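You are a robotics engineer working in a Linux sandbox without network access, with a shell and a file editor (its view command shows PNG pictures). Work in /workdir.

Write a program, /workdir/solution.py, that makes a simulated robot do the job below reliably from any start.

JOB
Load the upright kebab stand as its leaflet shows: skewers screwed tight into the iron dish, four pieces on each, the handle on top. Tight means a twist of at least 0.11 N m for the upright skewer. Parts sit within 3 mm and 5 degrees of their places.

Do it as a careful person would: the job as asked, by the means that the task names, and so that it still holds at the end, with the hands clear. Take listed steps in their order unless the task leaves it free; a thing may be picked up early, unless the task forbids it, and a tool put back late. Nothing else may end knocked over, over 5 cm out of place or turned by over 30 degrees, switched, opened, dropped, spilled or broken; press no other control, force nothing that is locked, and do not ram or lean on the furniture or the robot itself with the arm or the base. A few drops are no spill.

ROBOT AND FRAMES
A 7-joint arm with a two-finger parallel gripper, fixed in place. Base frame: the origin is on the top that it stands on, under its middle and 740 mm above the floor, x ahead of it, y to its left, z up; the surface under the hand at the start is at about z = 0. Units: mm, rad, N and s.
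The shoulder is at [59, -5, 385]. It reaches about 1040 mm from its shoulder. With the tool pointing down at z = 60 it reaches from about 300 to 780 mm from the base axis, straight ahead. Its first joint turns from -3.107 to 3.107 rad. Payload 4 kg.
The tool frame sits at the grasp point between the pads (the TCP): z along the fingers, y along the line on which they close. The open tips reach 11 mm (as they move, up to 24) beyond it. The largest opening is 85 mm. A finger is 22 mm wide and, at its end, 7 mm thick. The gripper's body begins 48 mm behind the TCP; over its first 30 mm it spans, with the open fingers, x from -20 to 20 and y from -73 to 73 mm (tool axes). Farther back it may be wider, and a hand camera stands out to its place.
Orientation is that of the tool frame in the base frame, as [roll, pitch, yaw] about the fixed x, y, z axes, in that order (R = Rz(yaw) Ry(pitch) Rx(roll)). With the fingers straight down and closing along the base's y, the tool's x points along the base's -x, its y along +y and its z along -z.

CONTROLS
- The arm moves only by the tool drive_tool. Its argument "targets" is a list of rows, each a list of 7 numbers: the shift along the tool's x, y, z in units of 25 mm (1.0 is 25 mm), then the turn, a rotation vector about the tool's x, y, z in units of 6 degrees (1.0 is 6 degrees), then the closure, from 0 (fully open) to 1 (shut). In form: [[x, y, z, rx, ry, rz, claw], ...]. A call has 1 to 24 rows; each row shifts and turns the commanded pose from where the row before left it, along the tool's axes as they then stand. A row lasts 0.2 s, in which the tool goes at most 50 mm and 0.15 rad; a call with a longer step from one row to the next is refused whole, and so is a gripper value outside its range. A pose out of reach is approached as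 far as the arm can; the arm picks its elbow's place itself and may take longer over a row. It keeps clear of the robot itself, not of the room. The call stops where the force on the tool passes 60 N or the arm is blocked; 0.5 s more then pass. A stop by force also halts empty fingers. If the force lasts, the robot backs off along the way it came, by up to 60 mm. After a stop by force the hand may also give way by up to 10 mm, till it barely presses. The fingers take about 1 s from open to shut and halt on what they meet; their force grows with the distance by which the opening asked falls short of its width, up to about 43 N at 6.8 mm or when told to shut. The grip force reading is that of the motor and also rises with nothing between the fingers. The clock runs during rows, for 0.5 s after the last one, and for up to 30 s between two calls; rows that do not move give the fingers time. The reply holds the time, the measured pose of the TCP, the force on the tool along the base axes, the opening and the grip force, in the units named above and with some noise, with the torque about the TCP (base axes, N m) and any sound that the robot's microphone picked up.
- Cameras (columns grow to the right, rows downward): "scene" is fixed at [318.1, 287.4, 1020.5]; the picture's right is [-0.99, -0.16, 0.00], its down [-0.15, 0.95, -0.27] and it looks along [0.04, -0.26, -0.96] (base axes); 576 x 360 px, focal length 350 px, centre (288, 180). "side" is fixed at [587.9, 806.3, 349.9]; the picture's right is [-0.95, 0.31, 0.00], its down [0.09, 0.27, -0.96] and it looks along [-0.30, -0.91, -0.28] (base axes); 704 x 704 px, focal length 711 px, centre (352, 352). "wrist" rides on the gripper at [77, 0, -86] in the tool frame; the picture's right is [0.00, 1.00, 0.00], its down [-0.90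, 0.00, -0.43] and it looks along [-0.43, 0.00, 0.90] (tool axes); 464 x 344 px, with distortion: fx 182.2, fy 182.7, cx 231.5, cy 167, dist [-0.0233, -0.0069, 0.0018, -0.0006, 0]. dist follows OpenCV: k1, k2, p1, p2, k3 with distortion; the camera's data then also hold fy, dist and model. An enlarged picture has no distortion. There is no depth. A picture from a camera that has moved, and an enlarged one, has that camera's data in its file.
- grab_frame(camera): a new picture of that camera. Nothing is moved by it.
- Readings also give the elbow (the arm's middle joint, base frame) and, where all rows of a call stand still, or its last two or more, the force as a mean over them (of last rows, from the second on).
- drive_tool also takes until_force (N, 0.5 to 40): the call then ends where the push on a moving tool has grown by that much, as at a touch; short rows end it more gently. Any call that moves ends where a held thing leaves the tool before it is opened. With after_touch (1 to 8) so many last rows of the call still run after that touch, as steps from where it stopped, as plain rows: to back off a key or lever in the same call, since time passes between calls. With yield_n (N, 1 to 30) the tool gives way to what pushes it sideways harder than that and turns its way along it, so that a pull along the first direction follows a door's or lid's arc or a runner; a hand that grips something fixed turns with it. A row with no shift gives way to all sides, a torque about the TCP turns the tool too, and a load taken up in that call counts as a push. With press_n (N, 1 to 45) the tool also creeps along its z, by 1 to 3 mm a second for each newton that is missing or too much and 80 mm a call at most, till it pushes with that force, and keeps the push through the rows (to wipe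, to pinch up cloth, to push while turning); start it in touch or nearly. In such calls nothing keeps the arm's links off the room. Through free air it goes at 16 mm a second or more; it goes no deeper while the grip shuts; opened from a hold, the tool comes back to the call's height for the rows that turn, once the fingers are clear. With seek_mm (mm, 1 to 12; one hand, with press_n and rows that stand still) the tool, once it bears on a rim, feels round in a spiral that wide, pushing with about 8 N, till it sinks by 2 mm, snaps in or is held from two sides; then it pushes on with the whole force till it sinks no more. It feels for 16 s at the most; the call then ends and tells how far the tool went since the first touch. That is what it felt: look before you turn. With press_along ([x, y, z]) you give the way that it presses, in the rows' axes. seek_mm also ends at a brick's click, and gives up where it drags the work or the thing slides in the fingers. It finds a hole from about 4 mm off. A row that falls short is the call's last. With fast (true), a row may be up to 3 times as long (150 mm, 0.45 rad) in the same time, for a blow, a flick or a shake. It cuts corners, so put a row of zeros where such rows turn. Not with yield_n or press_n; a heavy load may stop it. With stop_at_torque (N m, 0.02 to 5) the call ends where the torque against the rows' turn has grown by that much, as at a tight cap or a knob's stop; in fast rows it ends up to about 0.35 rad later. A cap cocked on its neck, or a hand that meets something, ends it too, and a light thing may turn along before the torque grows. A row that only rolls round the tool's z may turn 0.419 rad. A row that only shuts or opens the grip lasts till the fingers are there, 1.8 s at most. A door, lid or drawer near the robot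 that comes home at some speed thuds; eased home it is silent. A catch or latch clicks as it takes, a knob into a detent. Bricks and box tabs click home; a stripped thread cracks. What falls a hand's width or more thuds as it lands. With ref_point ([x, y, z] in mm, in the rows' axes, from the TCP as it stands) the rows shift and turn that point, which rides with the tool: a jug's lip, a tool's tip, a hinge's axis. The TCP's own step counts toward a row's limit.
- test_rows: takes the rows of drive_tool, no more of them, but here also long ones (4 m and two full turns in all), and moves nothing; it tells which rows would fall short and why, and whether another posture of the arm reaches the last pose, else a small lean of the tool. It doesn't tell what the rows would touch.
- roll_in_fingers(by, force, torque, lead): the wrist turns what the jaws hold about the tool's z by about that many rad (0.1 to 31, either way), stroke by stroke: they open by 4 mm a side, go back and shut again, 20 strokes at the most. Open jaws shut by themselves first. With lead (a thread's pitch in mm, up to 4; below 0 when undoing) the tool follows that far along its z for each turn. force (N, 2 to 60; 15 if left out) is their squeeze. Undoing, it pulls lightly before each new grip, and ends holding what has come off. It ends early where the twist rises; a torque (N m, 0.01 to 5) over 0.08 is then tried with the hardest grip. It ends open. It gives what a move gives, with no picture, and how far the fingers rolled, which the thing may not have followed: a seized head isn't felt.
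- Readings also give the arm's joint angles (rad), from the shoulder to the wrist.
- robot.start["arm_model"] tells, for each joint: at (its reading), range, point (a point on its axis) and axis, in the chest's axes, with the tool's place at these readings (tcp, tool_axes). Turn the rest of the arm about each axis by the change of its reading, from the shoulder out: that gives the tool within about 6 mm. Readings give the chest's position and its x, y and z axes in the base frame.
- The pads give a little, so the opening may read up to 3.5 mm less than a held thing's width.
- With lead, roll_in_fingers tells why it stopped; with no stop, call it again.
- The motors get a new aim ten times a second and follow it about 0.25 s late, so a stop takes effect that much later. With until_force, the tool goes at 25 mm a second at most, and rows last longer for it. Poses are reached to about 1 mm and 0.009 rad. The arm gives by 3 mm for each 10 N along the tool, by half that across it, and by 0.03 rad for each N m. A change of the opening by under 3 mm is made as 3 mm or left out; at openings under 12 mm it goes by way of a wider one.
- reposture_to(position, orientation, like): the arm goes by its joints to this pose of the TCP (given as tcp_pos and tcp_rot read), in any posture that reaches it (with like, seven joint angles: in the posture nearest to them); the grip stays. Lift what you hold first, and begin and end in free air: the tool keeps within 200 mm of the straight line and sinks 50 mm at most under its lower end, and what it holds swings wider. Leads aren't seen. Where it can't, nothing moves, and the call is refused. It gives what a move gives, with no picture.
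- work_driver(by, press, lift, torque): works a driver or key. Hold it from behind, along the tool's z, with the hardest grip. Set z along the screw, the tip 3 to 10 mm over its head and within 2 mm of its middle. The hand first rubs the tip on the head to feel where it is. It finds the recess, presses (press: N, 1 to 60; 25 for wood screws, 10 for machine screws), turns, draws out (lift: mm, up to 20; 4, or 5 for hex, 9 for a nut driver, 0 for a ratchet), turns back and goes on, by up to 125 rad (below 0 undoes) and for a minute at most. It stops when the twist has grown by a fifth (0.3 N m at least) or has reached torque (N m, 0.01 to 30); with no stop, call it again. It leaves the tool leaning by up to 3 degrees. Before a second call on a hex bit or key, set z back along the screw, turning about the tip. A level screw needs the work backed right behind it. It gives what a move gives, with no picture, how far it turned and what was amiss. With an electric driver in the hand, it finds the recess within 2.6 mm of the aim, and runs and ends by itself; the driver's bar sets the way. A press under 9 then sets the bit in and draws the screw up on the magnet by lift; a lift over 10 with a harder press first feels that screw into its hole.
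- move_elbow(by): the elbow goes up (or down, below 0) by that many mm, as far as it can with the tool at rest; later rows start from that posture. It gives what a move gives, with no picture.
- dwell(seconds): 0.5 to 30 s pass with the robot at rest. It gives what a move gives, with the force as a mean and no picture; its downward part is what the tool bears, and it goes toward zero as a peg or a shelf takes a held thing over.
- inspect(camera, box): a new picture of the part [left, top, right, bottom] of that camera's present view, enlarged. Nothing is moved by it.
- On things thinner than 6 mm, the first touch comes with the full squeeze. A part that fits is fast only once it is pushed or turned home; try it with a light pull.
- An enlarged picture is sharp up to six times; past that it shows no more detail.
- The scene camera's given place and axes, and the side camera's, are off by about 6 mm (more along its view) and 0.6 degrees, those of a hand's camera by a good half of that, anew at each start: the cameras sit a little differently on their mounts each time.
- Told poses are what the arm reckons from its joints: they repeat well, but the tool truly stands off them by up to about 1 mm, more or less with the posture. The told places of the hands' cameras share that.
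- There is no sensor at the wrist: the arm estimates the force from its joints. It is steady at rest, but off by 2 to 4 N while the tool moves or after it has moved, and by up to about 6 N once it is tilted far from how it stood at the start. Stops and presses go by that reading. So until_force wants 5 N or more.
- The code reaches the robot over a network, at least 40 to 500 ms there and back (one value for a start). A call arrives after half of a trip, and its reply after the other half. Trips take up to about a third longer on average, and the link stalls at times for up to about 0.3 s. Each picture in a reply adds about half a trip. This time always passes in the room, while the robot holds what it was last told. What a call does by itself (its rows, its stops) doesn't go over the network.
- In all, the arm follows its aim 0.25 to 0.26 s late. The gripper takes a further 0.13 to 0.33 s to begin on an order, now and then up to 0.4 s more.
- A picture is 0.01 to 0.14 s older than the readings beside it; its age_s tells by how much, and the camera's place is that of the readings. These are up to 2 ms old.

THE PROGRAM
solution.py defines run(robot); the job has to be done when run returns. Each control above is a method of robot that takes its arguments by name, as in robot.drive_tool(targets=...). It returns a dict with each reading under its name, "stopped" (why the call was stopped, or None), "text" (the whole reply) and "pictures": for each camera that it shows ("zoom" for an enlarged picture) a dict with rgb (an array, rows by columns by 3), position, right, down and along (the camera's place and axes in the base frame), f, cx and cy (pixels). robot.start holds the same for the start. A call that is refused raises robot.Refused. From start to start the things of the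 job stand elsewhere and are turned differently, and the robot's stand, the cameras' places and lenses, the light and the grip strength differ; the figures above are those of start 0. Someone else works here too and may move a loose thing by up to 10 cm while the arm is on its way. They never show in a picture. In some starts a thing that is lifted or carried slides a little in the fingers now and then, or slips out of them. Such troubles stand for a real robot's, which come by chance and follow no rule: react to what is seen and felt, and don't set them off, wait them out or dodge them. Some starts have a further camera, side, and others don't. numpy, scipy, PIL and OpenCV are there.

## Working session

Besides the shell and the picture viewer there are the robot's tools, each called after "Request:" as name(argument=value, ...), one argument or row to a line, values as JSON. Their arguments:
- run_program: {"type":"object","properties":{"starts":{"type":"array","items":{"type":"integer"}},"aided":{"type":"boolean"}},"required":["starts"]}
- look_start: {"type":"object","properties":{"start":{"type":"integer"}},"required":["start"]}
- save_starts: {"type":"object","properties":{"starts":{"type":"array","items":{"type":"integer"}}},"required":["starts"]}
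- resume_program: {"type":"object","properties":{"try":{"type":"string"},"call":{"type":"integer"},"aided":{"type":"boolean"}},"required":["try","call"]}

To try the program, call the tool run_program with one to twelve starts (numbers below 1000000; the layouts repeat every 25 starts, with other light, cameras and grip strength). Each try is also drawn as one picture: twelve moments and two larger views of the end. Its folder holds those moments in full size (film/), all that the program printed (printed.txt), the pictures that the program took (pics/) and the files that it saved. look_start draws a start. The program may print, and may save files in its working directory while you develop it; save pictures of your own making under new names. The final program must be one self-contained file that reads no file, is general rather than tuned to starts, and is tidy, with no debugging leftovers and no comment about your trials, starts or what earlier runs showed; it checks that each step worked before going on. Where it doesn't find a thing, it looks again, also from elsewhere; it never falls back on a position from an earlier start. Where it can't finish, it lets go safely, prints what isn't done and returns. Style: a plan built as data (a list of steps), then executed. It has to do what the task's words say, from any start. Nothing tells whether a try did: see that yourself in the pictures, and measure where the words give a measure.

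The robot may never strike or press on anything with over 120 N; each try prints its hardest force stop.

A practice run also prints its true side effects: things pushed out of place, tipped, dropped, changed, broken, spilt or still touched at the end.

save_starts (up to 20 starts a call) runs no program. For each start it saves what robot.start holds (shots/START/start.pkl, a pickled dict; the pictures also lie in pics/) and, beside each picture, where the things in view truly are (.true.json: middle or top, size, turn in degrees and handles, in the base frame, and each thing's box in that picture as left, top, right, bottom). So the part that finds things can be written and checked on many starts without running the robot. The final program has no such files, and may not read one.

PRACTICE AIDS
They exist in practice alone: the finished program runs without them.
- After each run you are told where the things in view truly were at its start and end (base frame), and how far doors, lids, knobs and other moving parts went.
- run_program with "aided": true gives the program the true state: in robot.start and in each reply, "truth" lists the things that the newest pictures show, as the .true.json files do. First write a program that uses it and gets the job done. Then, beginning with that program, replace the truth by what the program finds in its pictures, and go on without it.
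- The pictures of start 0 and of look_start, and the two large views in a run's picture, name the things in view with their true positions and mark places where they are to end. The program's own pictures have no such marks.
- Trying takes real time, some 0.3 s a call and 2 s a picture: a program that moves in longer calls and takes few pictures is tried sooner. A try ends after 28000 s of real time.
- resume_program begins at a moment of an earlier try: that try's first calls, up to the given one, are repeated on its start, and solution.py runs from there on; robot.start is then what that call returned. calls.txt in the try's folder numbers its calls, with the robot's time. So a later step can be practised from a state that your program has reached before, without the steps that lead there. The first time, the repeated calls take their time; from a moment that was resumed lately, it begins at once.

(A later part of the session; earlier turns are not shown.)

```bash
cd /workdir; cat src/s9b_job.py src/s9c_plan.py
```

```text
# --------------------------------------------------------------------------
# The steps of the job
# --------------------------------------------------------------------------

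THREAD_TURNS = 4.0
TIGHT = 0.22
HANDLE_SEAT = LEDGE + 1.0


class Job:
    """Each step checks its own result, raises Trouble if that is lacking, and can then be tried again."""

    def __init__(self, robot):
        self.world = World()
        self.arm = Arm(robot, self.world.solids)
        self.eyes = Eyes(robot, self.arm, self.world)
        self.hands = Hands(self.arm, self.world, self.eyes)
        self.posts = []
        self.wound = {}
        self.offered = set()

    def survey(self):
        self.eyes.survey()

    def calibrate(self):
        self.eyes.calibrate()

    def chart(self):
        """Also settles the order of the studs: the one that is hardest to get round comes first."""
        self.eyes.chart()
        reaches = [norm((self.world.dish(at) - SHOULDER)[:2]) for at in POSTS]
        self.posts = sorted(range(len(POSTS)), key=lambda k: -abs(reaches[k] - 450))

    def on_post(self, k, height, turn=0.0):
        """A pose on the axis of a stud, with x pointing away from the dish's middle."""
        return self.world.dish @ Pose(POSTS[k] + UP * height, spin(bearing(POSTS[k]) + turn))

    def over(self, target, k, height):
        """The target, moved onto the stud's axis as it was last measured."""
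        return Pose(self.on_post(k, height).p, target.R)

    # Skewers

    def stand_skewer(self, number):
        """Sets a skewer on its stud and starts the thread."""
        world, arm, hands, k = self.world, self.arm, self.hands, self.posts[number]
        if world.stacks[k]:
            return
        part = self.eyes.skewer()
        if part.pose.tilt > 20 * DEG:
            if not hands.move_to_slate(part):
                part.snags += 1
                raise Trouble("no way to grip the fallen skewer")
            part = self.eyes.skewer()
        places = [(0.0, [self.on_post(k, STUD_TOP + 50, turn), self.on_post(k, BOSS_TOP, turn - 70 * DEG),
                         self.on_post(k, BOSS_TOP, turn - 35 * DEG), self.on_post(k, BOSS_TOP, turn)])
                  for turn in np.arange(0, 360, 20) * DEG]
        move = hands.choose(part, places)
        if move is None:
            part.snags += 1
            raise Trouble("no way to grip the skewer")
        poses = move.poses
        hands.take(move)
        hands.lift()
        hands.bring([poses[0], poses[-1], poses[1]])
        self.eyes.stand()
        view = self.eyes.cameras.close(hands.held_pose()([[0, 0, 0], [0, 0, ROD_TOP]]), 18)
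        pose, support = fit(SKEWER, hands.held_pose(), [view], spread(0.7, 0.5, 0.4, 0.01), 8)
        note("held skewer", [view], support, hands.held_pose().local(pose.p), angle_between(pose.axis, hands.held_pose().axis) / DEG)  # dev
        if support < 0.3:
            raise Trouble("the skewer has shifted in the fingers")
        hands.carry(arm.pose.inverse() @ pose)
        for offset in [0 * UP, *ring(1.3, 6, arm.pose.yaw), *ring(2.6, 10)]:
            hands.place(self.over(poses[0], k, STUD_TOP + 2.5).shifted(offset), 0.5)
            hands.feel(hands.for_part(self.over(poses[0], k, BOSS_TOP - 1).shifted(offset)), 1.5, 8.0)
            foot = world.dish.local(hands.held_pose().p)[2]
            note("stud", [], offset, foot, arm.force)  # dev
            if foot < STUD_TOP - 3.2:
                break
            arm.line(arm.pose.raised(4), 4.0)
        else:
            raise Trouble("the skewer does not find its stud")
        if foot < BOSS_TOP + 1:
            raise Trouble("the skewer met no stud")
        solids, self.wound[k] = world.solids(), 0.0
        world.stacks[k].append(Part("skewer", Pose(POSTS[k] + UP * (BOSS_TOP + 2))))
        try:
            self.wound[k] = hands.sweep(hands.held_pose().p, -2 * np.pi, solids, PITCH)
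        finally:
            hands.let_go()
        note("stood", [], self.wound[k] / DEG)  # dev

    def wind(self, number):
        """Runs the skewer down its thread by the rod, until the rod slips in the fingers."""
        world, arm, hands, k = self.world, self.arm, self.hands, self.posts[number]
        self.stand_skewer(number)
        skewer = world.stacks[k][0]
        hold, lean = self.best_stroke(k)
        grasp = hold.grasp(lean)
        pose = self.on_post(k, skewer.pose.p[2]) @ grasp
        arm.grip(hold.open)
        hands.go(pose.raised(60), [pose])
        self.eyes.stand()
        pose = self.on_post(k, skewer.pose.p[2]) @ grasp
        arm.line(pose.raised(45))
        if hands.feel(pose, 5.0):
            raise Trouble("the fingers do not get round the skewer")
        centre, solids, pinched = self.on_post(k, 0).p, world.solids(but=skewer), grasp.local(UP * hold.height)
        for _ in range(30):
            left = self.unwound(k)
            if not left:
                break
            hands.sweep(centre, left, solids)
            arm.settle(hand_at(at_height(centre, arm.pose(pinched)[2]), hand_axes(arm.pose.yaw, lean), pinched[2]),
                       pinched, 0.6)
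            arm.grip(hold.shut)
            if not arm.gripping():
                world.stacks[k].clear()
                world.mislay(skewer, centre)
                raise Trouble("the skewer is not between the fingers")
            force = arm.force  # dev
            turned = hands.sweep(centre, -left, solids, PITCH)
            self.wound[k] += turned
            note("stroke", [], turned / DEG, lean / DEG, force, arm.force, arm.joints[[2, 4, 6]])  # dev
            arm.grip(hold.open)
        else:
            raise Trouble("there is no room to turn the skewer")
        arm.line(arm.pose.raised(60))
        skewer.pose = Pose(POSTS[k] + UP * BOSS_TOP)

    def unwound(self, k):
        """The angle by which the rod is still to be turned, or zero if that is not worth a stroke."""
        left = THREAD_TURNS * 2 * np.pi - self.wound[k]
        return left if left >= 30 * DEG else 0.0

    def best_stroke(self, k):
        """A hold on this skewer, and the lean that allows long strokes round it."""
        skewer = self.world.stacks[k][0]
        solids, centre = self.world.solids(but=skewer), self.on_post(k, 0).p
        best = (0.0, None, None)
        for lean in np.array([0, 6, -6, 12, -12, 18, -18, 26, -26]) * DEG:
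            if 5.4 * (1 - abs(lean)) <= best[0]:
                break
            for hold in (Hold(skewer, turn * DEG, height=102.0) for turn in range(0, 360, 45)):
                pose = self.on_post(k, BOSS_TOP) @ hold.grasp(lean)
                if self.hands.strain([pose.raised(60), pose], hold.open, solids, 4.0) < 30:
                    arc = 4 * DEG * sum(len(self.hands.swing_round(pose, centre, way, hold.open, solids, 4.0))
                                        for way in (-2 * np.pi, 2 * np.pi))
                    merit = arc * (1 - abs(lean)) - 0.02 * abs(twist_of(pose) - twist_of(self.arm.pose))
                    best = max(best, (merit, hold, lean), key=lambda stroke: stroke[0])
        if best[1] is None:
            raise Unreachable("there is no room to turn the skewer")
        return best[1:]

    def tighten(self, number):
        """Turns the knurled nut a little at a time, with the hardest grip.

        It is tight once it holds the twist, begins to turn the heavy dish, or stands still as the fingers slip.
        """
        world, arm, hands, k = self.world, self.arm, self.hands, self.posts[number]
        if not world.stacks[k] or self.unwound(k):
            self.wind(number)
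        opening = NUT_WIDTH + 10.5
        lean, azimuth, arc = self.best_pinch(k, opening)

        def pinch(turned):
            return hand_at(self.on_post(k, BOSS_TOP + NUT_HEIGHT / 2).p, hand_axes(azimuth - turned, lean), 13.5)

        arm.grip(opening)
        hands.go(backed(pinch(0), 70), [pinch(arc), pinch(0)])
        self.eyes.stand()
        hands.approach(pinch(0), 0.6)
        turned, tight, yaws, twists, waves = 0.0, False, [world.dish.yaw], [0.0, 0.0], []
        while not tight and len(waves) < 14:
            step = (4 if max(twists[-2:]) > TIGHT else 6) * DEG
            if turned + step > arc:
                arm.follow([pinch(angle) for angle in np.linspace(turned, 0, 8)])
                turned = 0.0
            arm.grip(0.0)
            if not NUT_WIDTH - 3.6 < arm.opening < NUT_WIDTH + 3:
                raise Trouble("the nut is not between the fingers")
            arm.follow([pinch(turned + share * step) for share in (0.5, 1.0)], 2.0)
            turned += step
            held = self.twist_about(k)
            arm.grip(opening)
            twists.append(held - self.twist_about(k))
            view = self.eyes.stand_view()
            self.eyes.stand(view)
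            yaws.append(world.dish.yaw)
            waves.append(knurl_wave(view, self.on_post(k, BOSS_TOP)))
            dish_follows = wrap(yaws[-2] - yaws[-1]) > 1.2 * DEG and wrap(yaws[0] - yaws[-1]) > 2 * DEG
            nut_stands = len(waves) >= 6 and abs(sum(waves[-4:])) > 0.88 * np.abs(waves[-4:]).sum()
            tight = dish_follows or nut_stands or np.mean(twists[-3:]) >= TIGHT
            note("pinch", [], lean / DEG, arc / DEG, len(yaws) - 1, twists[-1], wrap(yaws[-1] - yaws[0]) / DEG, dish_follows, nut_stands)  # dev
        arm.line(backed(arm.pose, 70))
        if not tight:
            self.wound[k] -= 3 * np.pi
            raise Trouble("the skewer is not tight yet")

    def twist_about(self, k):
        arm = self.arm
        return arm.torque[2] + np.cross(arm.pose.p - self.on_post(k, 0).p, arm.force)[2] / 1000

    def best_pinch(self, k, opening):
        """The lean and turn at which the fingers get round the nut, and how far they can turn it from there."""
        solids, nut = self.world.solids(), self.on_post(k, BOSS_TOP + NUT_HEIGHT / 2).p
        best = (np.inf, None, None, None)
        for (cost, lean), turn in itertools.product(((0, 37), (5, 33), (10, 42), (20, -45), (25, -50), (25, -40)),
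                                                    np.arange(0, 360, 8) * DEG):
            pose = hand_at(nut, hand_axes(turn, lean * DEG), 13.5)
            if cost < best[0]:
                cost += self.hands.strain([backed(pose, 70), backed(pose, 35), pose], opening, solids, 1.0)
            if cost < best[0]:
                path = self.hands.swing_round(pose, nut, -41 * DEG, opening, solids, 1.0)
                if len(path) >= 3:
                    way_out = [backed(path[-1], 70), backed(path[-1], 35)]
                    cost += 4 * (10 - len(path)) + self.hands.strain(way_out, opening, solids)
                    best = min(best, (cost, lean * DEG, turn, len(path) * 4 * DEG), key=lambda choice: choice[0])
        if best[1] is None:
            raise Unreachable("the fingers cannot get round the nut")
        return best[1:]

    # Pieces

    def threading(self, name, k):
        """A move that takes a piece of this kind onto the skewer.

        A piece that leans, lies on its side or is hard to get at is stood on the slate first.
        """
        world, eyes, hands = self.world, self.eyes, self.hands
        kind = KINDS[name]
        heights = TIP + kind.height / 2 + 40, max(world.seat(name, k).p[2] + 1, LEDGE - 12)
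        places = [(0.0 if turn % 90 == 0 else 150.0 if kind.square else 3.0,
                   [self.on_post(k, height, turn * DEG) for height in heights])
                  for turn in sorted(range(0, 360, 15), key=lambda turn: turn % 90)]
        piece, moved = eyes.piece(name), False
        for _ in range(5):
            move = hands.choose(piece, places) if piece.pose.tilt < DEG else None
            if move and (move.cost < 150 or moved):
                return move
            stood = hands.move_to_slate(piece)
            if stood is None:
                piece.snags += 1
                self.make_room(piece)
            moved = stood is not None and eyes.measure_piece(stood)
            piece = stood if moved else eyes.piece(name)
        raise Trouble(f"no way to grip the {name} piece")

    def make_room(self, piece):
        """Moves the nearest other piece away from this one, or else draws this one aside."""
        near = [other for other in self.world.loose
                if other.kind and other is not piece and norm(other.pose.p - piece.pose.p) < 90]
        for other in sorted(near, key=lambda other: norm(other.pose.p - piece.pose.p)):
            if self.eyes.measure_piece(other) and self.hands.move_to_slate(other):
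                return
        self.hands.drag(piece)

    def thread(self, name, number):
        """Threads a piece, unless one has come to lie in its place in an earlier attempt."""
        world, k = self.world, self.posts[number]
        if not ((name, k) in self.offered and self.eyes.sits_on(name, k, 2)):
            self.slide_on(name, k)
            if not self.eyes.sits_on(name, k):
                raise Trouble(f"the {name} piece is not in its place")
        world.stacks[k].append(Part(name, world.seat(name, k)))

    def slide_on(self, name, k):
        world, arm, eyes, hands = self.world, self.arm, self.eyes, self.hands
        move = self.threading(name, k)
        part, poses = move.part, move.poses
        seat, over, past = world.seat(name, k).p[2], TIP + part.underside, poses[-1].p[2] - world.dish.p[2]
        hands.take(move)
        before = eyes.cameras.close(hands.held_pose().p, 40), arm.pose
        hands.lift()
        self.offered.add((name, k))
        hands.bring(poses)
        view = eyes.stand_view(hands.held_pose()(balls_in_box(-part.half, part.half)[:, :3]))
        eyes.stand(view)
        shift, alike = hole_shift(before, (view, arm.pose), hands.in_hand @ Pose(UP * part.underside))
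        note("slip", [before[0], view], name, shift, alike, ((hands.in_hand.p, hands.in_hand.R), ))  # dev
        if norm(shift) > 2.5 or alike < 0.55:
            raise Trouble(f"the {name} piece has shifted in the fingers")
        for offset in [0 * UP, *ring(1.5, 4, arm.pose.yaw)]:
            start = LEDGE + part.underside + 3 if norm(offset) else over + 5
            hands.place(self.over(poses[0], k, start).shifted(offset), 0.8)
            hands.feel(hands.for_part(self.over(poses[0], k, past).shifted(offset)), 3.0, 6.0)
            height = world.dish.local(hands.held_pose().p)[2]
            note("thread", [], offset, height - part.underside, arm.force, arm.opening)  # dev
            if height - part.underside < LEDGE - 4:
                break
            if height > over - 6:
                raise Trouble(f"the {name} piece missed the skewer")
        else:
            raise Trouble(f"the {name} piece hangs on the skewer's shoulder")
        heights = np.arange(height, seat + 0.5, -1.0)
        if len(heights) > 2:
            path = [arm.pose.raised(z - height) for z in heights]
            gaps = clearance(path, arm.balls(hands.hold.open, np.zeros((0, 4))), world.solids())
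            clear = [gap > 2.0 and reachable(pose) for gap, pose in zip(gaps, path)] + [False]
            hands.feel(path[max(clear.index(False) - 1, 0)], 4.0, 6.0)
        note("release", [], world.dish.local(hands.held_pose().p)[2] - seat)  # dev
        hands.let_go()
        arm.line(arm.pose.raised(max(TIP + 30 - arm.pose.p[2], 10)), 12.0)

    def square(self, number):
        """Pinches the topmost cube where it lies, since it may have spun on the skewer as it was let go."""
        world, arm, hands, k = self.world, self.arm, self.hands, self.posts[number]
        cube = world.stacks[k][-1]
        seat, rod = world.dish @ cube.pose, post(self.on_post(k, 0), ROD_WIDTH / 2, 0, TIP, 3.0)
        move = hands.choose(Part(cube.name, seat), [(0.0, [seat])], world.solids(but=cube) + [rod])
        if move is None:
            raise Unreachable("the fingers cannot get round it")
        arm.grip(move.hold.open)
        hands.go(backed(seat @ move.grasp, 70), [seat @ move.grasp])
        self.eyes.stand()
        hands.approach(world.dish @ cube.pose @ move.grasp, 0.8)
        arm.grip(move.hold.shut)
        true = arm.gripping() and arm.opening < move.hold.width + 0.5
        note("square", [], cube.name, arm.opening, arm.squeeze, arm.force)  # dev
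        arm.grip(move.hold.open)
        arm.line(backed(arm.pose, 70), 12.0)
        if not true:
            raise Trouble("it does not lie flat between the fingers")

    # The handle

    def fit_handle(self):
        world, arm, hands = self.world, self.arm, self.hands
        part = self.eyes.handle()
        places = [(0.0, [world.dish @ Pose(UP * height, spin(turn * DEG)) for height in (TIP + 30, LEDGE)])
                  for turn in (0, 120, 240)]
        move = hands.choose(part, places, liking=lambda turn: 0.2 * abs(turn % 120 - 60))
        if move is None:
            raise Trouble("no way to grip the handle")
        turn = round(wrap(move.poses[0].yaw - world.dish.yaw) / (120 * DEG)) * 120 * DEG
        hands.take(move)
        hands.lift()
        hands.bring(move.poses)
        for _ in range(3):
            view = self.eyes.cameras.close(np.vstack([hands.held_pose()(POSTS), world.dish(np.add(POSTS, UP * TIP)),
                                                      world.dish(np.add(POSTS, UP * LEDGE))]), 14)
            self.eyes.stand()
            pose, support = fit(HANDLE, hands.held_pose(), [view], spread(1.5, 1.5, 2, 2), 8)
            note("held handle", [view], support, hands.held_pose().local(pose.p), rotvec(hands.held_pose().R.T @ pose.R) / DEG)  # dev
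            if support < 0.35:
                raise Trouble("the handle has shifted in the fingers")
            hands.carry(arm.pose.inverse() @ pose)
            hands.place(world.dish @ Pose(UP * (TIP + 3), spin(turn)), 0.5)
            hands.feel(hands.for_part(world.dish @ Pose(UP * (LEDGE + 0.3), spin(turn))), 1.5, 9.0)
            height = world.dish.local(hands.held_pose().p)[2]
            note("pins", [], height, arm.force)  # dev
            if height < TIP - 8:
                break
            hands.place(world.dish @ Pose(UP * (TIP + 30), spin(turn)))
        else:
            raise Trouble("the handle's eyes do not find the skewers")
        hands.let_go()
        part.pose = world.dish @ Pose(UP * HANDLE_SEAT, spin(turn))
        world.loose.append(part)
        arm.line(backed(arm.pose, 50))
        if not self.eyes.handle_is_at(part.pose):
            raise Trouble("the handle is not down on the skewers")

    def withdraw(self):
        arm = self.arm
        arm.line(arm.lifted(arm.pose, 300))

    def recover(self):
        """Gets the hand empty and into free air after a failed attempt."""
        arm, hands = self.arm, self.hands
        for _ in range(3):
            if hands.holding():
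                try:
                    arm.line(arm.lifted(arm.pose, min(arm.pose.p[2] + 110, 260)), 10.0)
                    hands.set_down()
                except Trouble as trouble:
                    print(f"setting down: {trouble}")
        if hands.holding():
            hands.feel(arm.pose.raised(-arm.pose.p[2]), 3.0)
        if hands.part:
            self.world.mislay(hands.part, arm.pose.p)
            hands.let_go()
        elif arm.gripping():
            arm.grip(arm.opening + 12)
        arm.rest()


# --------------------------------------------------------------------------
# The plan
# --------------------------------------------------------------------------

ATTEMPTS = 6
LEAFLET_ORDER = ("orange", "onion", "green", "paneer")

# The job cannot go on past a vital step that has failed.
Step = collections.namedtuple("Step", "words action arguments vital", defaults=((), True))


def make_plan():
    plan = [
        Step("find the dish, the leaflet, the rack and the slate", Job.survey),
        Step("calibrate the hand camera on the dish", Job.calibrate),
        Step("map the loose parts", Job.chart),
    ]
    for number in range(len(POSTS)):
        plan += [
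            Step(f"stand skewer {number + 1} on its stud", Job.stand_skewer, (number,)),
            Step(f"run skewer {number + 1} down its thread", Job.wind, (number,)),
            Step(f"tighten skewer {number + 1}", Job.tighten, (number,), vital=False),
        ]
    for name, number in itertools.product(LEAFLET_ORDER, range(len(POSTS))):
        plan.append(Step(f"thread the {name} piece on skewer {number + 1}", Job.thread, (name, number)))
        if KINDS[name].square:
            plan.append(Step(f"square the {name} piece on skewer {number + 1}", Job.square, (number,), vital=False))
    return plan + [Step("put the handle on", Job.fit_handle), Step("take the hand away", Job.withdraw)]


def attempt(job, robot, step):
    """Tries a step until it has worked; tells whether it did."""
    mishaps = Trouble, robot.Refused, ValueError, cv2.error
    for _ in range(ATTEMPTS):
        note("STEP", [], step.words, job.arm.reply["t"])  # dev
        try:
            step.action(job, *step.arguments)
            return True
        except mishaps as trouble:
            print(f"{step.words}: {trouble}")
            note("TROUBLE", [], str(trouble), "" if isinstance(trouble, Trouble) else __import__("traceback").format_exc())  # dev
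        try:
            job.recover()
        except mishaps as trouble:
            print(f"clearing up: {trouble}")
    return False


def run(robot):
    job, plan, undone = Job(robot), make_plan(), []
    for index, step in enumerate(plan):
        if not attempt(job, robot, step):
            undone += plan[index:] if step.vital else [step]
            if step.vital:
                break
    print("Not done: " + "; ".join(step.words for step in undone) if undone else "The kebab stand is loaded.")
```

```bash
cd /workdir; cat src/s9a_hands.py; cat src/s7_parts.py
```

```text
# --------------------------------------------------------------------------
# Gripping and carrying
# --------------------------------------------------------------------------

LEANS = (0, 6, 12, 18, 24, 30, 36, 42, 48, 54)
TOUCH = 7.0
DRAG_PRESS = 6.0


class Hold:
    """How a part is gripped: at which height on its axis, how far the fingers may pass that, and the openings."""

    def __init__(self, part, turn=0.0, play=6.0, height=84.0):
        self.turn = turn
        if part.kind:
            self.height, self.room, self.width = 0.0, min(part.underside - 2.5, 10.5), part.width(turn)
            self.shut, self.open = self.width - 3.5, self.width + 2 * play
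            return
        if part.name == "handle":
            self.height, self.room, self.width = KNOB_MIDDLE, 9.5, KNOB_WIDTH
        elif part.pose.tilt < 20 * DEG:
            self.height, self.room, self.width = height, 16.0, ROD_WIDTH
        else:
            self.height, self.room, self.width = 36.0, 9.0, ROD_WIDTH
        self.shut, self.open = 0.0, self.width + 3 * play

    def bite(self, lean):
        """How far the finger tips reach past the gripped point."""
        return (self.room - PAD_HALF_WIDTH * abs(np.sin(lean))) / np.cos(lean)

    def grasp(self, lean, shy=0.0):
        """The tool's pose in the part's frame; `shy` holds the fingers back."""
        return hand_at(UP * self.height, hand_axes(self.turn, lean), tip_depth(self.width) - self.bite(lean) + shy)


class Move:
    """A chosen way to take a part and the poses to which it is then to go."""

    def __init__(self, cost, part, hold, grasp, poses):
        self.cost, self.part, self.hold, self.grasp, self.poses = cost, part, hold, grasp, poses


def backed(pose, by):
    return pose.shifted(-pose.axis * by)


def steepness(pose):
    """The cost of a leaning hand; it is higher where the camera hangs low."""
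    lean = angle_between(pose.axis, -UP) / DEG
    return lean * (0.6 if pose.R[2, 0] < 0 else 0.5) + 4 * max(lean - 45, 0)


class Hands:
    """Picks parts up, carries them and puts them down."""

    def __init__(self, arm, world, eyes):
        self.arm, self.world, self.eyes = arm, world, eyes
        self.part = self.hold = self.in_hand = None
        self.shunned = []

    def strain(self, poses, opening, solids, least=1.5):
        """The cost of having the hand at these poses: infinite if it cannot be, high where it went wrong before."""
        if not all(reachable(pose) for pose in poses):
            return np.inf
        gap = clearance(poses, self.arm.balls(opening, np.zeros((0, 4))), solids).min()
        if gap < least:
            return np.inf
        spans = [norm(wrist_of(pose) - SHOULDER) for pose in poses]
        cost = 3 * max(5 - gap, 0) + 0.3 * max(WRIST_REACH[0] + 20 - min(spans), max(spans) - WRIST_REACH[1] + 20, 0)
        cost += 0.3 * max(abs(twist_of(poses[0])) / DEG - 135, 0)
        for bad in self.shunned:
            if norm(bad.p - poses[-1].p) < 25 and abs(bad.R[:, 1] @ poses[-1].R[:, 1]) > 0.9:
                cost += 40 if angle_between(bad.axis, poses[-1].axis) > 9 * DEG else 80
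        return cost

    def taking(self, part, turn, lean, solids):
        """The cheapest hold on the part from this direction: its cost, the hold and the tool's pose on the part."""
        best = (np.inf, None, None)
        for shy, play in itertools.product((0, 2, 4, 7, 10), (6.0, 3.0)):
            hold = Hold(part, turn, play)
            grasp, cost = hold.grasp(lean, shy), 4 * shy + 2 * (6 - play) + 10 * max(shy - hold.bite(lean), 0)
            pose = part.pose @ grasp
            if cost < best[0] and shy * np.cos(lean) < hold.room + 1:
                cost += max(self.strain([backed(pose, 45), backed(pose, 20), pose], hold.open, solids),
                            self.strain([pose.raised(30), pose], hold.width, solids))
                best = min(best, (cost, hold, grasp), key=lambda option: option[0])
        return best

    def choose(self, part, places, solids=None, liking=lambda turn: 0.0):
        """The best move of the part to one of the places, or None. A place is a cost and the part's poses there."""
        solids = solids or self.world.solids(but=part)
        options = []
        for turn, lean in itertools.product(range(0, 360, 15 if part.round else 90), {*LEANS, *np.negative(LEANS)}):
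            grasp = Hold(part, turn * DEG).grasp(lean * DEG)
            cost = steepness(part.pose @ grasp) + steepness(places[0][1][0] @ grasp) + liking(turn)
            options.append((cost + 0.02 * abs(twist_of(part.pose @ grasp)) / DEG, turn * DEG, lean * DEG))
        best, limit = None, 300.0
        for cost, turn, lean in sorted(options):
            if cost >= limit:
                break
            taking, hold, grasp = self.taking(part, turn, lean, solids)
            for extra, poses in places:
                if cost + taking + extra < limit:
                    total = cost + taking + extra + self.strain([pose @ grasp for pose in poses], hold.open, solids)
                    if total < limit:
                        best, limit = Move(total, part, hold, grasp, poses), total
        note("choose", [], part.name, best and (round(best.cost), round(angle_between(best.grasp.axis, -UP) / DEG * np.sign(-best.grasp.R[2, 0])), best.hold.open).__repr__(), (WORLD(self.world), ))  # dev
        return best

    def go(self, pose, then):
        """Travels to the pose from which the others are to be reached; they are shunned if that cannot be."""
        try:
            self.arm.travel(pose, then=then)
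        except Unreachable:
            self.shunned.append(then[-1])
            raise

    def approach(self, pose, within=1.2):
        """Comes in along the fingers, feeling for anything in the way."""
        arm = self.arm
        start = backed(pose, min(32.0, norm(pose.p - arm.pose.p)))
        if norm(start.p - arm.pose.p) > 1.5:
            arm.line(start)
        if self.feel(pose, 4.0) and norm(pose.p - arm.pose.p) > 2.0:
            note("blocked", [], pose.local(arm.pose.p), arm.force)  # dev
            self.shunned.append(pose)
            arm.line(start)
            raise Trouble("something is in the way of the fingers")
        arm.settle(pose, within=within)

    def feel(self, goal, step, force=TOUCH):
        """Moves until the goal or a touch, and tells whether it touched. A touch counts once it is felt twice."""
        arm, last = self.arm, None
        for _ in range(4):
            if not arm.line(goal, step, until_force=force):
                return False
            note("felt", [], arm.reply["stopped"][:60], norm(goal.p - arm.pose.p))  # dev
            if norm(goal.p - arm.pose.p) < 1.2 or last is not None and norm(arm.pose.p - last) < 1.2:
                break
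            last = arm.pose.p
        return True

    def take(self, move, original=None):
        """Grips the part."""
        arm, part, hold = self.arm, move.part, move.hold
        pose = part.pose @ move.grasp
        arm.grip(hold.open)
        self.go(backed(pose, 32), [pose])
        self.approach(pose)
        seen = arm.pose.inverse() @ part.pose
        arm.grip(hold.shut)
        self.world.loose.remove(original or part)
        self.part, self.hold = part, hold
        note("take", [], part.name, arm.opening, arm.reply["grasp_force"], pose.local(arm.pose.p))  # dev
        if not arm.gripping() or abs(arm.opening - hold.width) > 3.6:
            self.world.loose.append(Part(part.name, part.pose, 6.0))
            self.shunned.append(pose)
            self.let_go()
            arm.line(backed(arm.pose, 40))
            raise Trouble(f"the {part.name} is not between the fingers")
        middle = seen(UP * hold.height)
        self.carry(seen.turned(swing(seen.axis, seen.axis * [1, 0, 1]), middle).shifted(middle * [0, -1, 0]))

    def lift(self):
        if self.arm.line(self.arm.pose.raised(30), 8.0):
            raise Trouble(f"the {self.part.name} did not come up")

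    def carry(self, in_hand):
        sagged = in_hand.shifted(-self.arm.pose.R[2] * self.part.sag)
        self.in_hand, self.arm.load = in_hand, np.vstack([self.part.balls(in_hand), self.part.balls(sagged)])

    def holding(self):
        return self.part is not None and self.arm.gripping()

    def held_pose(self):
        return self.arm.pose @ self.in_hand

    def for_part(self, pose):
        """The tool's pose that has the held part at this one."""
        return pose @ self.in_hand.inverse()

    def bring(self, poses):
        """Carries the part to the first of these poses."""
        self.go(self.for_part(poses[0]), [self.for_part(pose) for pose in poses[1:]])

    def place(self, pose, within=1.2):
        """Moves the part straight to the pose, with its underside true."""
        goal = self.for_part(pose)
        if self.feel(goal, 4.0, 10.0) and norm(goal.p - self.arm.pose.p) > 2.0:
            raise Trouble(f"the {self.part.name} has met something too soon")
        self.arm.settle(goal, self.in_hand(-UP * self.part.underside), within)

    def let_go(self):
        self.arm.grip(self.hold.open)
        self.part = self.in_hand = self.arm.load = None

    def spots(self, part, near):
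        """Free places on the slate where the part could stand upright."""
        return [(3.0 * rank, [pose.raised(20 + part.sag), pose])
                for rank, spot in enumerate(self.world.free_spots(near)[:6])
                for pose in (Pose(spot + UP * part.underside, spin(turn * DEG)) for turn in range(0, 360, 30))]

    def set_down(self, poses=None):
        """Stands the held part on the slate and leaves it there."""
        arm, part = self.arm, self.part
        if poses is None:
            solids, grasp = self.world.solids(), self.in_hand.inverse()
            poses = min(self.spots(part, arm.pose.p), key=lambda place: place[0] + self.strain(
                [pose @ grasp for pose in place[1]], self.hold.open, solids, 0.5))[1]
        self.bring(poses)
        if not self.feel(self.for_part(poses[-1].raised(12)), 3.0, 8.0):
            self.arm.settle(self.for_part(poses[-1].raised(12)))
            self.feel(self.for_part(poses[-1].raised(1.0)), 1.5, 5.0)
        self.let_go()
        self.world.loose.append(Part(part.name, poses[-1], 3.0))
        arm.line(backed(arm.pose, 45))
        return self.world.loose[-1]

    def move_to_slate(self, part):
        """Stands a measured part on a free spot, upright if it can; gives it as it is then, or None."""
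        guises = [(0, part)]
        if part.kind and part.pose.tilt > 50 * DEG:
            guises += [(30, part.flipped()), (150, part.as_it_lies()), (450, part.as_it_lies().askew())]
        elif not part.round:
            guises += [(300, part.askew())]
        best, solids = (np.inf, None), self.world.solids(but=part)
        for cost, guise in guises:
            move = self.choose(guise, self.spots(guise, part.pose.p), solids) if cost + 45 < best[0] else None
            if move and cost + move.cost < best[0]:
                best = (cost + move.cost, move)
        if best[1] is None:
            return None
        self.take(best[1], part)
        self.lift()
        return self.set_down(best[1].poses)

    def dragging(self, piece):
        """The tool's poses at the start and the end of a drag, with the shut finger tips on the piece; or None."""
        solids, options = self.world.solids(but=piece), []
        corners = [[PAD_HALF_WIDTH, PAD_THICKNESS, tip_depth(0)], [7.5, 13, tip_depth(0) - 7]]
        tips = np.vstack([np.multiply(corners, [x, y, 1]) for x in (-1, 1) for y in (-1, 1)])
        for (cost, start, end), lean, veer, roll in itertools.product(
                self.world.lanes(piece), (0, 15, 25, 35, 45, 55), range(-90, 91, 15), range(0, 360, 90)):
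            axes = hand_axes(bearing(end - start) + veer * DEG, lean * DEG) @ spin(roll * DEG)
            lowest = axes @ tips[tips @ axes[2] < min(tips @ axes[2]) + 1].mean(0)
            options.append((cost + lean + 0.2 * abs(veer), Pose(start - lowest, axes), Pose(end - lowest, axes)))
        best = (np.inf, None)
        for cost, start, end in sorted(options, key=lambda option: option[0]):
            if cost < best[0]:
                poses = [end.raised(100), end.raised(40), *straight(end.raised(25), start.raised(7)),
                         start, *straight(start, end)]
                cost += 3 * self.strain(poses, 0, solids, -1.5)
                best = min(best, (cost, (start, end)), key=lambda option: option[0])
        note("dragging", [], best[0], best[1] and angle_between(best[1][0].axis, -UP) / DEG, self.world.dish.local(piece.pose.p))  # dev
        return best[1]

    def drag(self, piece):
        """Draws a piece that cannot be gripped out of its corner, step by step under a light press."""
        arm, poses = self.arm, self.dragging(piece)
        if poses is None:
            return
        start, end = poses
        arm.grip(0.0)
        self.go(end.raised(25), [start.raised(7), start, end])
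        self.shunned.append(end)
        piece.doubt = 10.0
        if not self.feel(start.raised(7), 4.0):
            self.feel(start.raised(-6), 1.0, 5.0)
            height = touch = arm.pose.p[2]
            for pose in [start, *straight(start, end, 4.0)]:
                height = max(height + max(0.3 * (arm.force[2] - DRAG_PRESS), -1.5), touch - 4)
                arm.line(Pose(at_height(pose.p, height), pose.R), 4.0)
                note("dragged", [], round(norm((arm.pose.p - end.p)[:2])), arm.pose.p[2] - start.p[2], arm.force)  # dev
                if norm(arm.force[:2]) > 2 * DRAG_PRESS:
                    break
            piece.pose = piece.pose.shifted(at_height(arm.pose.p - start.p, 0) / 2)
            arm.line(arm.pose.raised(10), 6.0)
        arm.line(end.raised(25), 10.0)
        arm.line(end.raised(100))
        arm.rest()

    def swing_round(self, pose, centre, angle, opening, solids, least):
        """The poses of the hand round the upright through the centre, as far toward the angle as it can go."""
        path = [pose]
        for turn in np.arange(1, abs(angle) // (4 * DEG) + 1) * 4 * DEG * np.sign(angle):
            pose = path[0].turned(spin(turn), centre)
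            if not reachable(pose) or abs(posture(pose)[6]) > 2.7 and abs(posture(pose)[6]) > abs(posture(path[-1])[6]):
                break
            path.append(pose)
        gaps = clearance(path, self.arm.balls(opening, np.zeros((0, 4))), solids)
        return path[1:int(np.argmax(np.append(gaps, -1) < least))]

    def sweep(self, centre, angle, solids, lead=0.0):
        """Turns the hand about the upright through the centre, sinking by the lead; tells how far it turned."""
        arm = self.arm
        start = arm.pose
        path = self.swing_round(start, centre, angle, arm.opening, solids, 3.0)
        path = [pose.raised(-lead * (k + 1) * 4 / 360) for k, pose in enumerate(path)]
        while path and not arm.can_follow(path):
            path = path[:-4]
        if not path:
            return 0.0
        turned = len(path) * 4 * DEG
        if angle_between(start.axis, -UP) < 0.015 and norm((start.p - centre)[:2]) < 0.8:
            stopped = arm.roll(-np.sign(angle) * turned, lead * turned / (2 * np.pi))
        else:
            stopped = arm.follow(path)
        if stopped:
            raise Trouble(f"the hand was stopped in its turn ({stopped})")
        return turned


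# --------------------------------------------------------------------------
# The parts, and what is known of where they are
# --------------------------------------------------------------------------

POSTS = [heading(k * 120 * DEG) * 47.0 for k in range(3)]
DISH_RADIUS, DISH_FLOOR, BOSS_TOP, STUD_TOP = 85.8, 7.2, 18.0, 27.4
NUT_WIDTH, NUT_HEIGHT, ROD_WIDTH, ROD_TOP, SKEWER_LENGTH = 27.5, 16.0, 7.0, 113.4, 132.0
KNOB_WIDTH, KNOB_MIDDLE, HANDLE_HEIGHT, EYE_HEIGHT = 26.0, 20.0, 32.0, 7.8
PITCH, KNURLS = 1.0, 24
TIP = BOSS_TOP + SKEWER_LENGTH
LEDGE = BOSS_TOP + ROD_TOP

DISH_RIM = Turned([(80, 0), (DISH_RADIUS, 17)], [(DISH_RADIUS, 17), (82, 17), (76, DISH_FLOOR)], bore=80.5)
BOSS = Turned([(10.9, DISH_FLOOR), (10.9, 17.9)], [(10.9, 17.9)], [(DISH_FLOOR, 17.9)])
STUD = Turned([(2.1, 17.9), (2.1, STUD_TOP)], [(1.95, STUD_TOP)], [(17.9, STUD_TOP)])
SKEWER = [
    Turned([(13.7, 0), (13.7, 15.8)], [(13.05, 15.8)]),
    Turned([(3.5, 15.8), (3.5, ROD_TOP), (2, ROD_TOP + 0.01), (2, 130.2), (0, SKEWER_LENGTH)],
           [(3.24, ROD_TOP), (2, 130.2)], [(15.8, ROD_TOP), (ROD_TOP + 0.1, 130.2)]),
]
FALLEN_SKEWER = SKEWER + [Turned([(13.7, 0), (13.7, 15.8)], [(13.4, 0)], [(0.5, 15.3)])]
LYING = Pose([-SKEWER_LENGTH / 2, 0, 15.3], rot([0, 96 * DEG, 0]))
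HANDLE = [
    Turned([(11, 0), (11, 9), (13, 12), (13, 27), (10, HANDLE_HEIGHT)]),
    *(Turned([(8.03, 0), (8.03, EYE_HEIGHT)], [(8.03, EYE_HEIGHT), (2.34, EYE_HEIGHT)], bore=2.1, at=at)
      for at in POSTS),
    *(Ridge(*Pose(R=spin(bearing(at)))([[16, y, 6.5], [37, y, 6.5]])) for at in POSTS for y in (-3.43, 3.43)),
]
SLATE_EDGES = [Ridge([*a, 10.7], [*b, 10.7]) for x, y in itertools.product((-133, 133), (-106.4, 106.4))
               for a, b in (([0, y], [0.94 * x, y]), ([x, 0], [x, 0.92 * y]))]


class Part:
    """A skewer, a piece or the handle, which is fitted along its z axis.

    `doubt` is how far its pose may be off, `sag` how far it can slide down in the fingers.
    """

    def __init__(self, name, pose, doubt=0.0):
        self.name, self.pose, self.doubt = name, pose, doubt
        self.kind = KINDS.get(name)
        self.half = np.array([self.kind.width, self.kind.width, self.kind.height]) / 2 if self.kind else None
        self.round = not (self.kind and self.kind.square)
        self.corners = self.kind.powers[0] if self.kind else 2.0
        self.sag = {"skewer": 45.0, "handle": 20.0}.get(name, 5.0)
        self.snags = 0

    @property
    def underside(self):
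        return self.half[2] if self.kind else 0.0

    def width(self, turn):
        """The width of a piece between fingers that close square to this direction."""
        return 2 * float(np.linalg.norm(self.half[:2] * [np.sin(turn), np.cos(turn)], self.corners))

    def askew(self):
        """This piece, to be gripped from any side, even by its corners."""
        piece = copy.copy(self)
        piece.round = True
        return piece

    def flipped(self):
        return Part(self.name, self.pose @ Pose(R=rot([np.pi, 0, 0])))

    def as_it_lies(self):
        """This piece taken as a plain block that stands on whichever side is lowest."""
        level = unit(np.cross(UP, self.pose.axis))
        side = self.pose.R[:, :2] @ ([1, 0] if abs(self.pose.R[2, 0]) > abs(self.pose.R[2, 1]) else [0, 1])
        up = np.cross(self.pose.axis, level) if self.round else side * np.sign(side[2])
        block_ = Part(self.name, Pose(self.pose.p, np.column_stack([self.pose.axis, np.cross(up, self.pose.axis), up])))
        block_.half, block_.round, block_.corners = self.half[::-1], False, self.kind.powers[1]
        return block_

    @property
    def middle(self):
        return self.pose([0, 0, {"skewer": SKEWER_LENGTH / 2, "handle": HANDLE_HEIGHT / 2}.get(self.name, 0)])

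    def solids(self, frame=Pose()):
        pose, grow = frame @ self.pose, self.doubt
        if self.name == "skewer":
            return [post(pose, NUT_WIDTH / 2, 0, NUT_HEIGHT, grow), post(pose, ROD_WIDTH / 2, 0, SKEWER_LENGTH, grow)]
        if self.name == "handle":
            return [post(pose, KNOB_WIDTH / 2, 0, HANDLE_HEIGHT, grow), post(pose, 55, 0, EYE_HEIGHT, grow)]
        if self.round or self.doubt > 2:
            return [post(pose, self.half[1], -self.half[2], self.half[2], grow)]
        return [block(pose, 2 - self.half, self.half - 2, grow + 2)]

    def balls(self, pose):
        """The part at this pose, as balls."""
        if self.name == "skewer":
            balls = np.vstack([balls_in_box([-14, -14, 0], [14, 14, NUT_HEIGHT]), balls_along(UP * 20, UP * 128, 4)])
        elif self.name == "handle":
            balls = np.vstack([balls_along(UP * 8, at + UP * 8, 8) for at in POSTS])
        else:
            balls = balls_in_box(-self.half, self.half)
        return np.column_stack([pose(balls[:, :3]), balls[:, 3]])


class World:
    """The map of the counter. Fitted parts have their poses in the dish's frame."""

    def __init__(self):
        self.dish = self.leaflet = self.rack = self.slate = self.lid = None
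        self.loose, self.lost = [], {}
        self.stacks = [[] for _ in POSTS]

    def fitted(self):
        return [part for stack in self.stacks for part in stack]

    def places(self):
        """The middles of all the parts on the map."""
        return [part.middle for part in self.loose] + [self.dish(part.middle) for part in self.fitted()]

    def solids(self, but=None):
        """The obstacles. Until the leaflet is found, nothing below its height counts as clear."""
        solids = ROBOT_SOLIDS + [block(Pose(), [-2000, -2000, -100], [2000, 2000, 0 if self.leaflet else 280])]
        if not self.leaflet:
            return solids
        half = LEAFLET_WIDTH / 2
        solids += [
            block(leaflet_face(self.leaflet), [-half, 0, -150], [half, LEAFLET_HEIGHT, 0], 12),
            block(self.leaflet, [-2000, 185, 0], [2000, 400, 2000], 15),
            post(self.dish, DISH_RADIUS, 0, DISH_FLOOR),
            Solid("ring", self.dish.raised(8.5), [DISH_RADIUS - 4, 4, 8.5]),
            block(self.rack, -RACK_SIZE * [0.5, 0.5, 0], RACK_SIZE * [0.5, 0.5, 1]),
            block(self.slate, (SLATE_SIZE + 5) * [-0.5, -0.5, 0], (SLATE_SIZE + [5, 5, 0]) * [0.5, 0.5, 1]),
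        ]
        for at, stack in zip(POSTS, self.stacks):
            solids.append(post(self.dish @ Pose(at), 11, 0, BOSS_TOP if stack else STUD_TOP))
        if self.lid:
            solids += [post(self.lid, radius, 0, top) for radius, top in ((LID_RADIUS, 15), (95, 32), (25, 65))]
        solids += [solid for part in self.fitted() if part is not but for solid in part.solids(self.dish)]
        return solids + [solid for part in self.loose if part is not but for solid in part.solids()]

    def floor(self, point):
        """The height of what a thing at this point stands on."""
        for pose, size in ((self.slate, SLATE_SIZE), (self.rack, RACK_SIZE)):
            if (np.abs(pose.local(point)[:2]) < size[:2] / 2).all():
                return size[2]
        return DISH_FLOOR if self.in_dish(point) else 0.0

    def in_dish(self, point):
        return norm((point - self.dish.p)[:2]) < DISH_RADIUS

    def mislay(self, part, near):
        """Notes where to look first for a part that has got away."""
        self.lost[part.name] = at_height(near, self.floor(near))

    def stand_model(self):
        """The dish with all that is fitted to its studs."""
        model = [DISH_RIM]
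        for at, stack in zip(POSTS, self.stacks):
            if not stack:
                model += [BOSS.moved(at), STUD.moved(at)]
            for part in stack:
                if part.kind:
                    radius = part.kind.width * 0.6
                    model.append(Turned([(radius, -part.underside), (radius, part.underside)], at=part.pose.p))
                else:
                    model += [body.moved(part.pose.p) for body in SKEWER]
        return model

    def seat(self, name, post_number):
        """Where the next piece on this skewer belongs, in the dish's frame: on the stack, a face to the middle."""
        height = BOSS_TOP + NUT_HEIGHT + sum(part.kind.height for part in self.stacks[post_number][1:])
        at = POSTS[post_number]
        return Pose(at + UP * (height + KINDS[name].height / 2), spin(bearing(at)))

    def lanes(self, piece):
        """Ways out for a hemmed-in piece: each a cost, and where a touch on the piece's top begins and ends.

        In the dish they lead to the rim, midway between two skewers. Elsewhere they lead away from tall things.
        """
        top = piece.pose.p + UP * piece.kind.extent(UP @ piece.pose.R)
        if not self.in_dish(top):
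            solids = self.solids(but=piece)
            return [(3 * (90 - min(solid.distance(at_height(top + step, 90)) for solid in solids)), top, top + step)
                    for step in ring(45, 8)]
        lanes = []
        for at in POSTS:
            end, aside = at_height(self.dish(-unit(at) * 56), top[2]), self.dish.R @ np.cross(UP, unit(at))
            lanes.append((2 * norm(end - top), top + aside * np.clip(aside @ (end - top), -9, 9), end))
        return lanes

    def free_spots(self, near):
        """Places on the slate with room for the fingers round them, the nearest first."""
        grid = np.array(list(itertools.product(range(-100, 101, 25), range(-75, 76, 25))), float)
        spots = self.slate(flat(grid, SLATE_SIZE[2]))
        room = np.array([min([norm((part.pose.p - spot)[:2]) for part in self.loose] + [85.0]) for spot in spots])
        awkward = np.maximum(np.abs(np.linalg.norm((spots - SHOULDER)[:, :2], axis=1) - 470) - 110, 0)
        return spots[np.argsort(0.1 * np.linalg.norm(spots - near, axis=1) + 0.3 * awkward - room)]
```

```bash
cd /workdir; cat ed.py; cat ex/butter2.py; cat build.py; grep -n "def runlog" -A25 lib.py
```

```text
def edit(f, pairs):
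    f='/workdir/src/'+f if '/' not in f else f
    s=open(f).read()
    for a,b in pairs:
        if isinstance(a,tuple):
            i=s.index(a[0]); j=s.index(a[1],i) if a[1] else len(s); s=s[:i]+b+s[j:]
        else:
            assert s.count(a)==1,(f,a,s.count(a)); s=s.replace(a,b)
    open(f,'w').write(s)
_bring = Hands.bring
RNG = []
DROPS = []
def _dropping(self, poses):
    arm, world = self.arm, self.world
    if not RNG: RNG.append(np.random.default_rng(int(abs(arm.robot.start['tcp_pos'][0] * 10) + arm.reply['t'] * 10)))
    rng = RNG[0]
    to_stand = norm((poses[0].p - world.dish.p)[:2]) < 60
    if to_stand and self.part.kind and rng.random() < 0.45 and DROPS.count(self.part.name) < 1 + (self.part.name == 'onion'):
        goal = Pose(at_height(world.dish.p + heading(rng.random() * 7) * rng.random() * 15, poses[0].p[2] - 15), poses[0].R)
        _bring(self, [goal])
        DROPS.append(self.part.name)
        note('DROP', [], self.part.name, world.dish.local(self.held_pose().p))
        asked = arm.asked
        arm.grip(arm.opening + 10); arm.read(arm.robot.dwell(seconds=2)); arm.grip(asked)
        where(self, self.part.name)
        raise Trouble('x')
    return _bring(self, poses)
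def where(self, name):
    t = self.arm.robot.grab_frame(camera='wrist').get('truth', [])
    note('truth', [], [self.world.dish.local(x['centre']).round().tolist() for x in t if name in x['name'] and norm(self.world.dish.local(x['centre'])) < 150].__repr__())
Hands.bring = _dropping
_drag = Hands.drag
def _dragging(self, piece):
    _drag(self, piece); where(self, piece.name)
Hands.drag = _dragging
_print = print
def print(text, *more): _print(str(text)[:70], *more)
import glob,sys
def source(extra=()):
    return ''.join(open(f).read() for f in sorted(glob.glob('/workdir/src/s*.py')))+''.join('\n\n'+open(f).read() for f in extra)
def final():
    return ''.join(l for l in source().splitlines(True) if not l.rstrip().endswith('# dev'))
if __name__=='__main__':
    open('/workdir/solution.py','w').write(source(sys.argv[1:]) if sys.argv[1:] else final())
35:def runlog(r,keep=lambda log,i:True):
36-    d=sorted(glob.glob(f'/workdir/runs/{r}*'))[0]; L=pickle.load(open(d+'/log.pkl','rb'))
37-    for i,e in enumerate(L['log']):
38-        vs=[]
39-        for x in e['views'] if keep(L['log'],i) else []:
40-            v=View({**x['raw'],'rgb':cv2.imdecode(x['png'],1)},Pose(*x['mount']),Pose(*x['told'])); v.hand=Pose(*x['hand']); v.w=x['w']; v.raw=x['raw']; v.blinds=finger_solids(v.hand,v.w); vs.append(v)
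41-        e['views']=vs
42-    return L
43-
44-def mkworld(W):
45-    w=World()
46-    for k,v in W['fixed'].items(): setattr(w,k,v and Pose(*v))
47-    w.loose=[Part(n,Pose(*p),d) for n,p,d in W['loose']]
48-    w.stacks=[[Part(n,Pose(*p),d) for n,p,d in s] for s in W['stacks']]
49-    return w
50-def sheet(ims,cols,out='v/a.png',w=464):
51-    mont([cv2.resize(i,(w,int(w*.75)),interpolation=cv2.INTER_AREA) for i in ims],out,cols)
```

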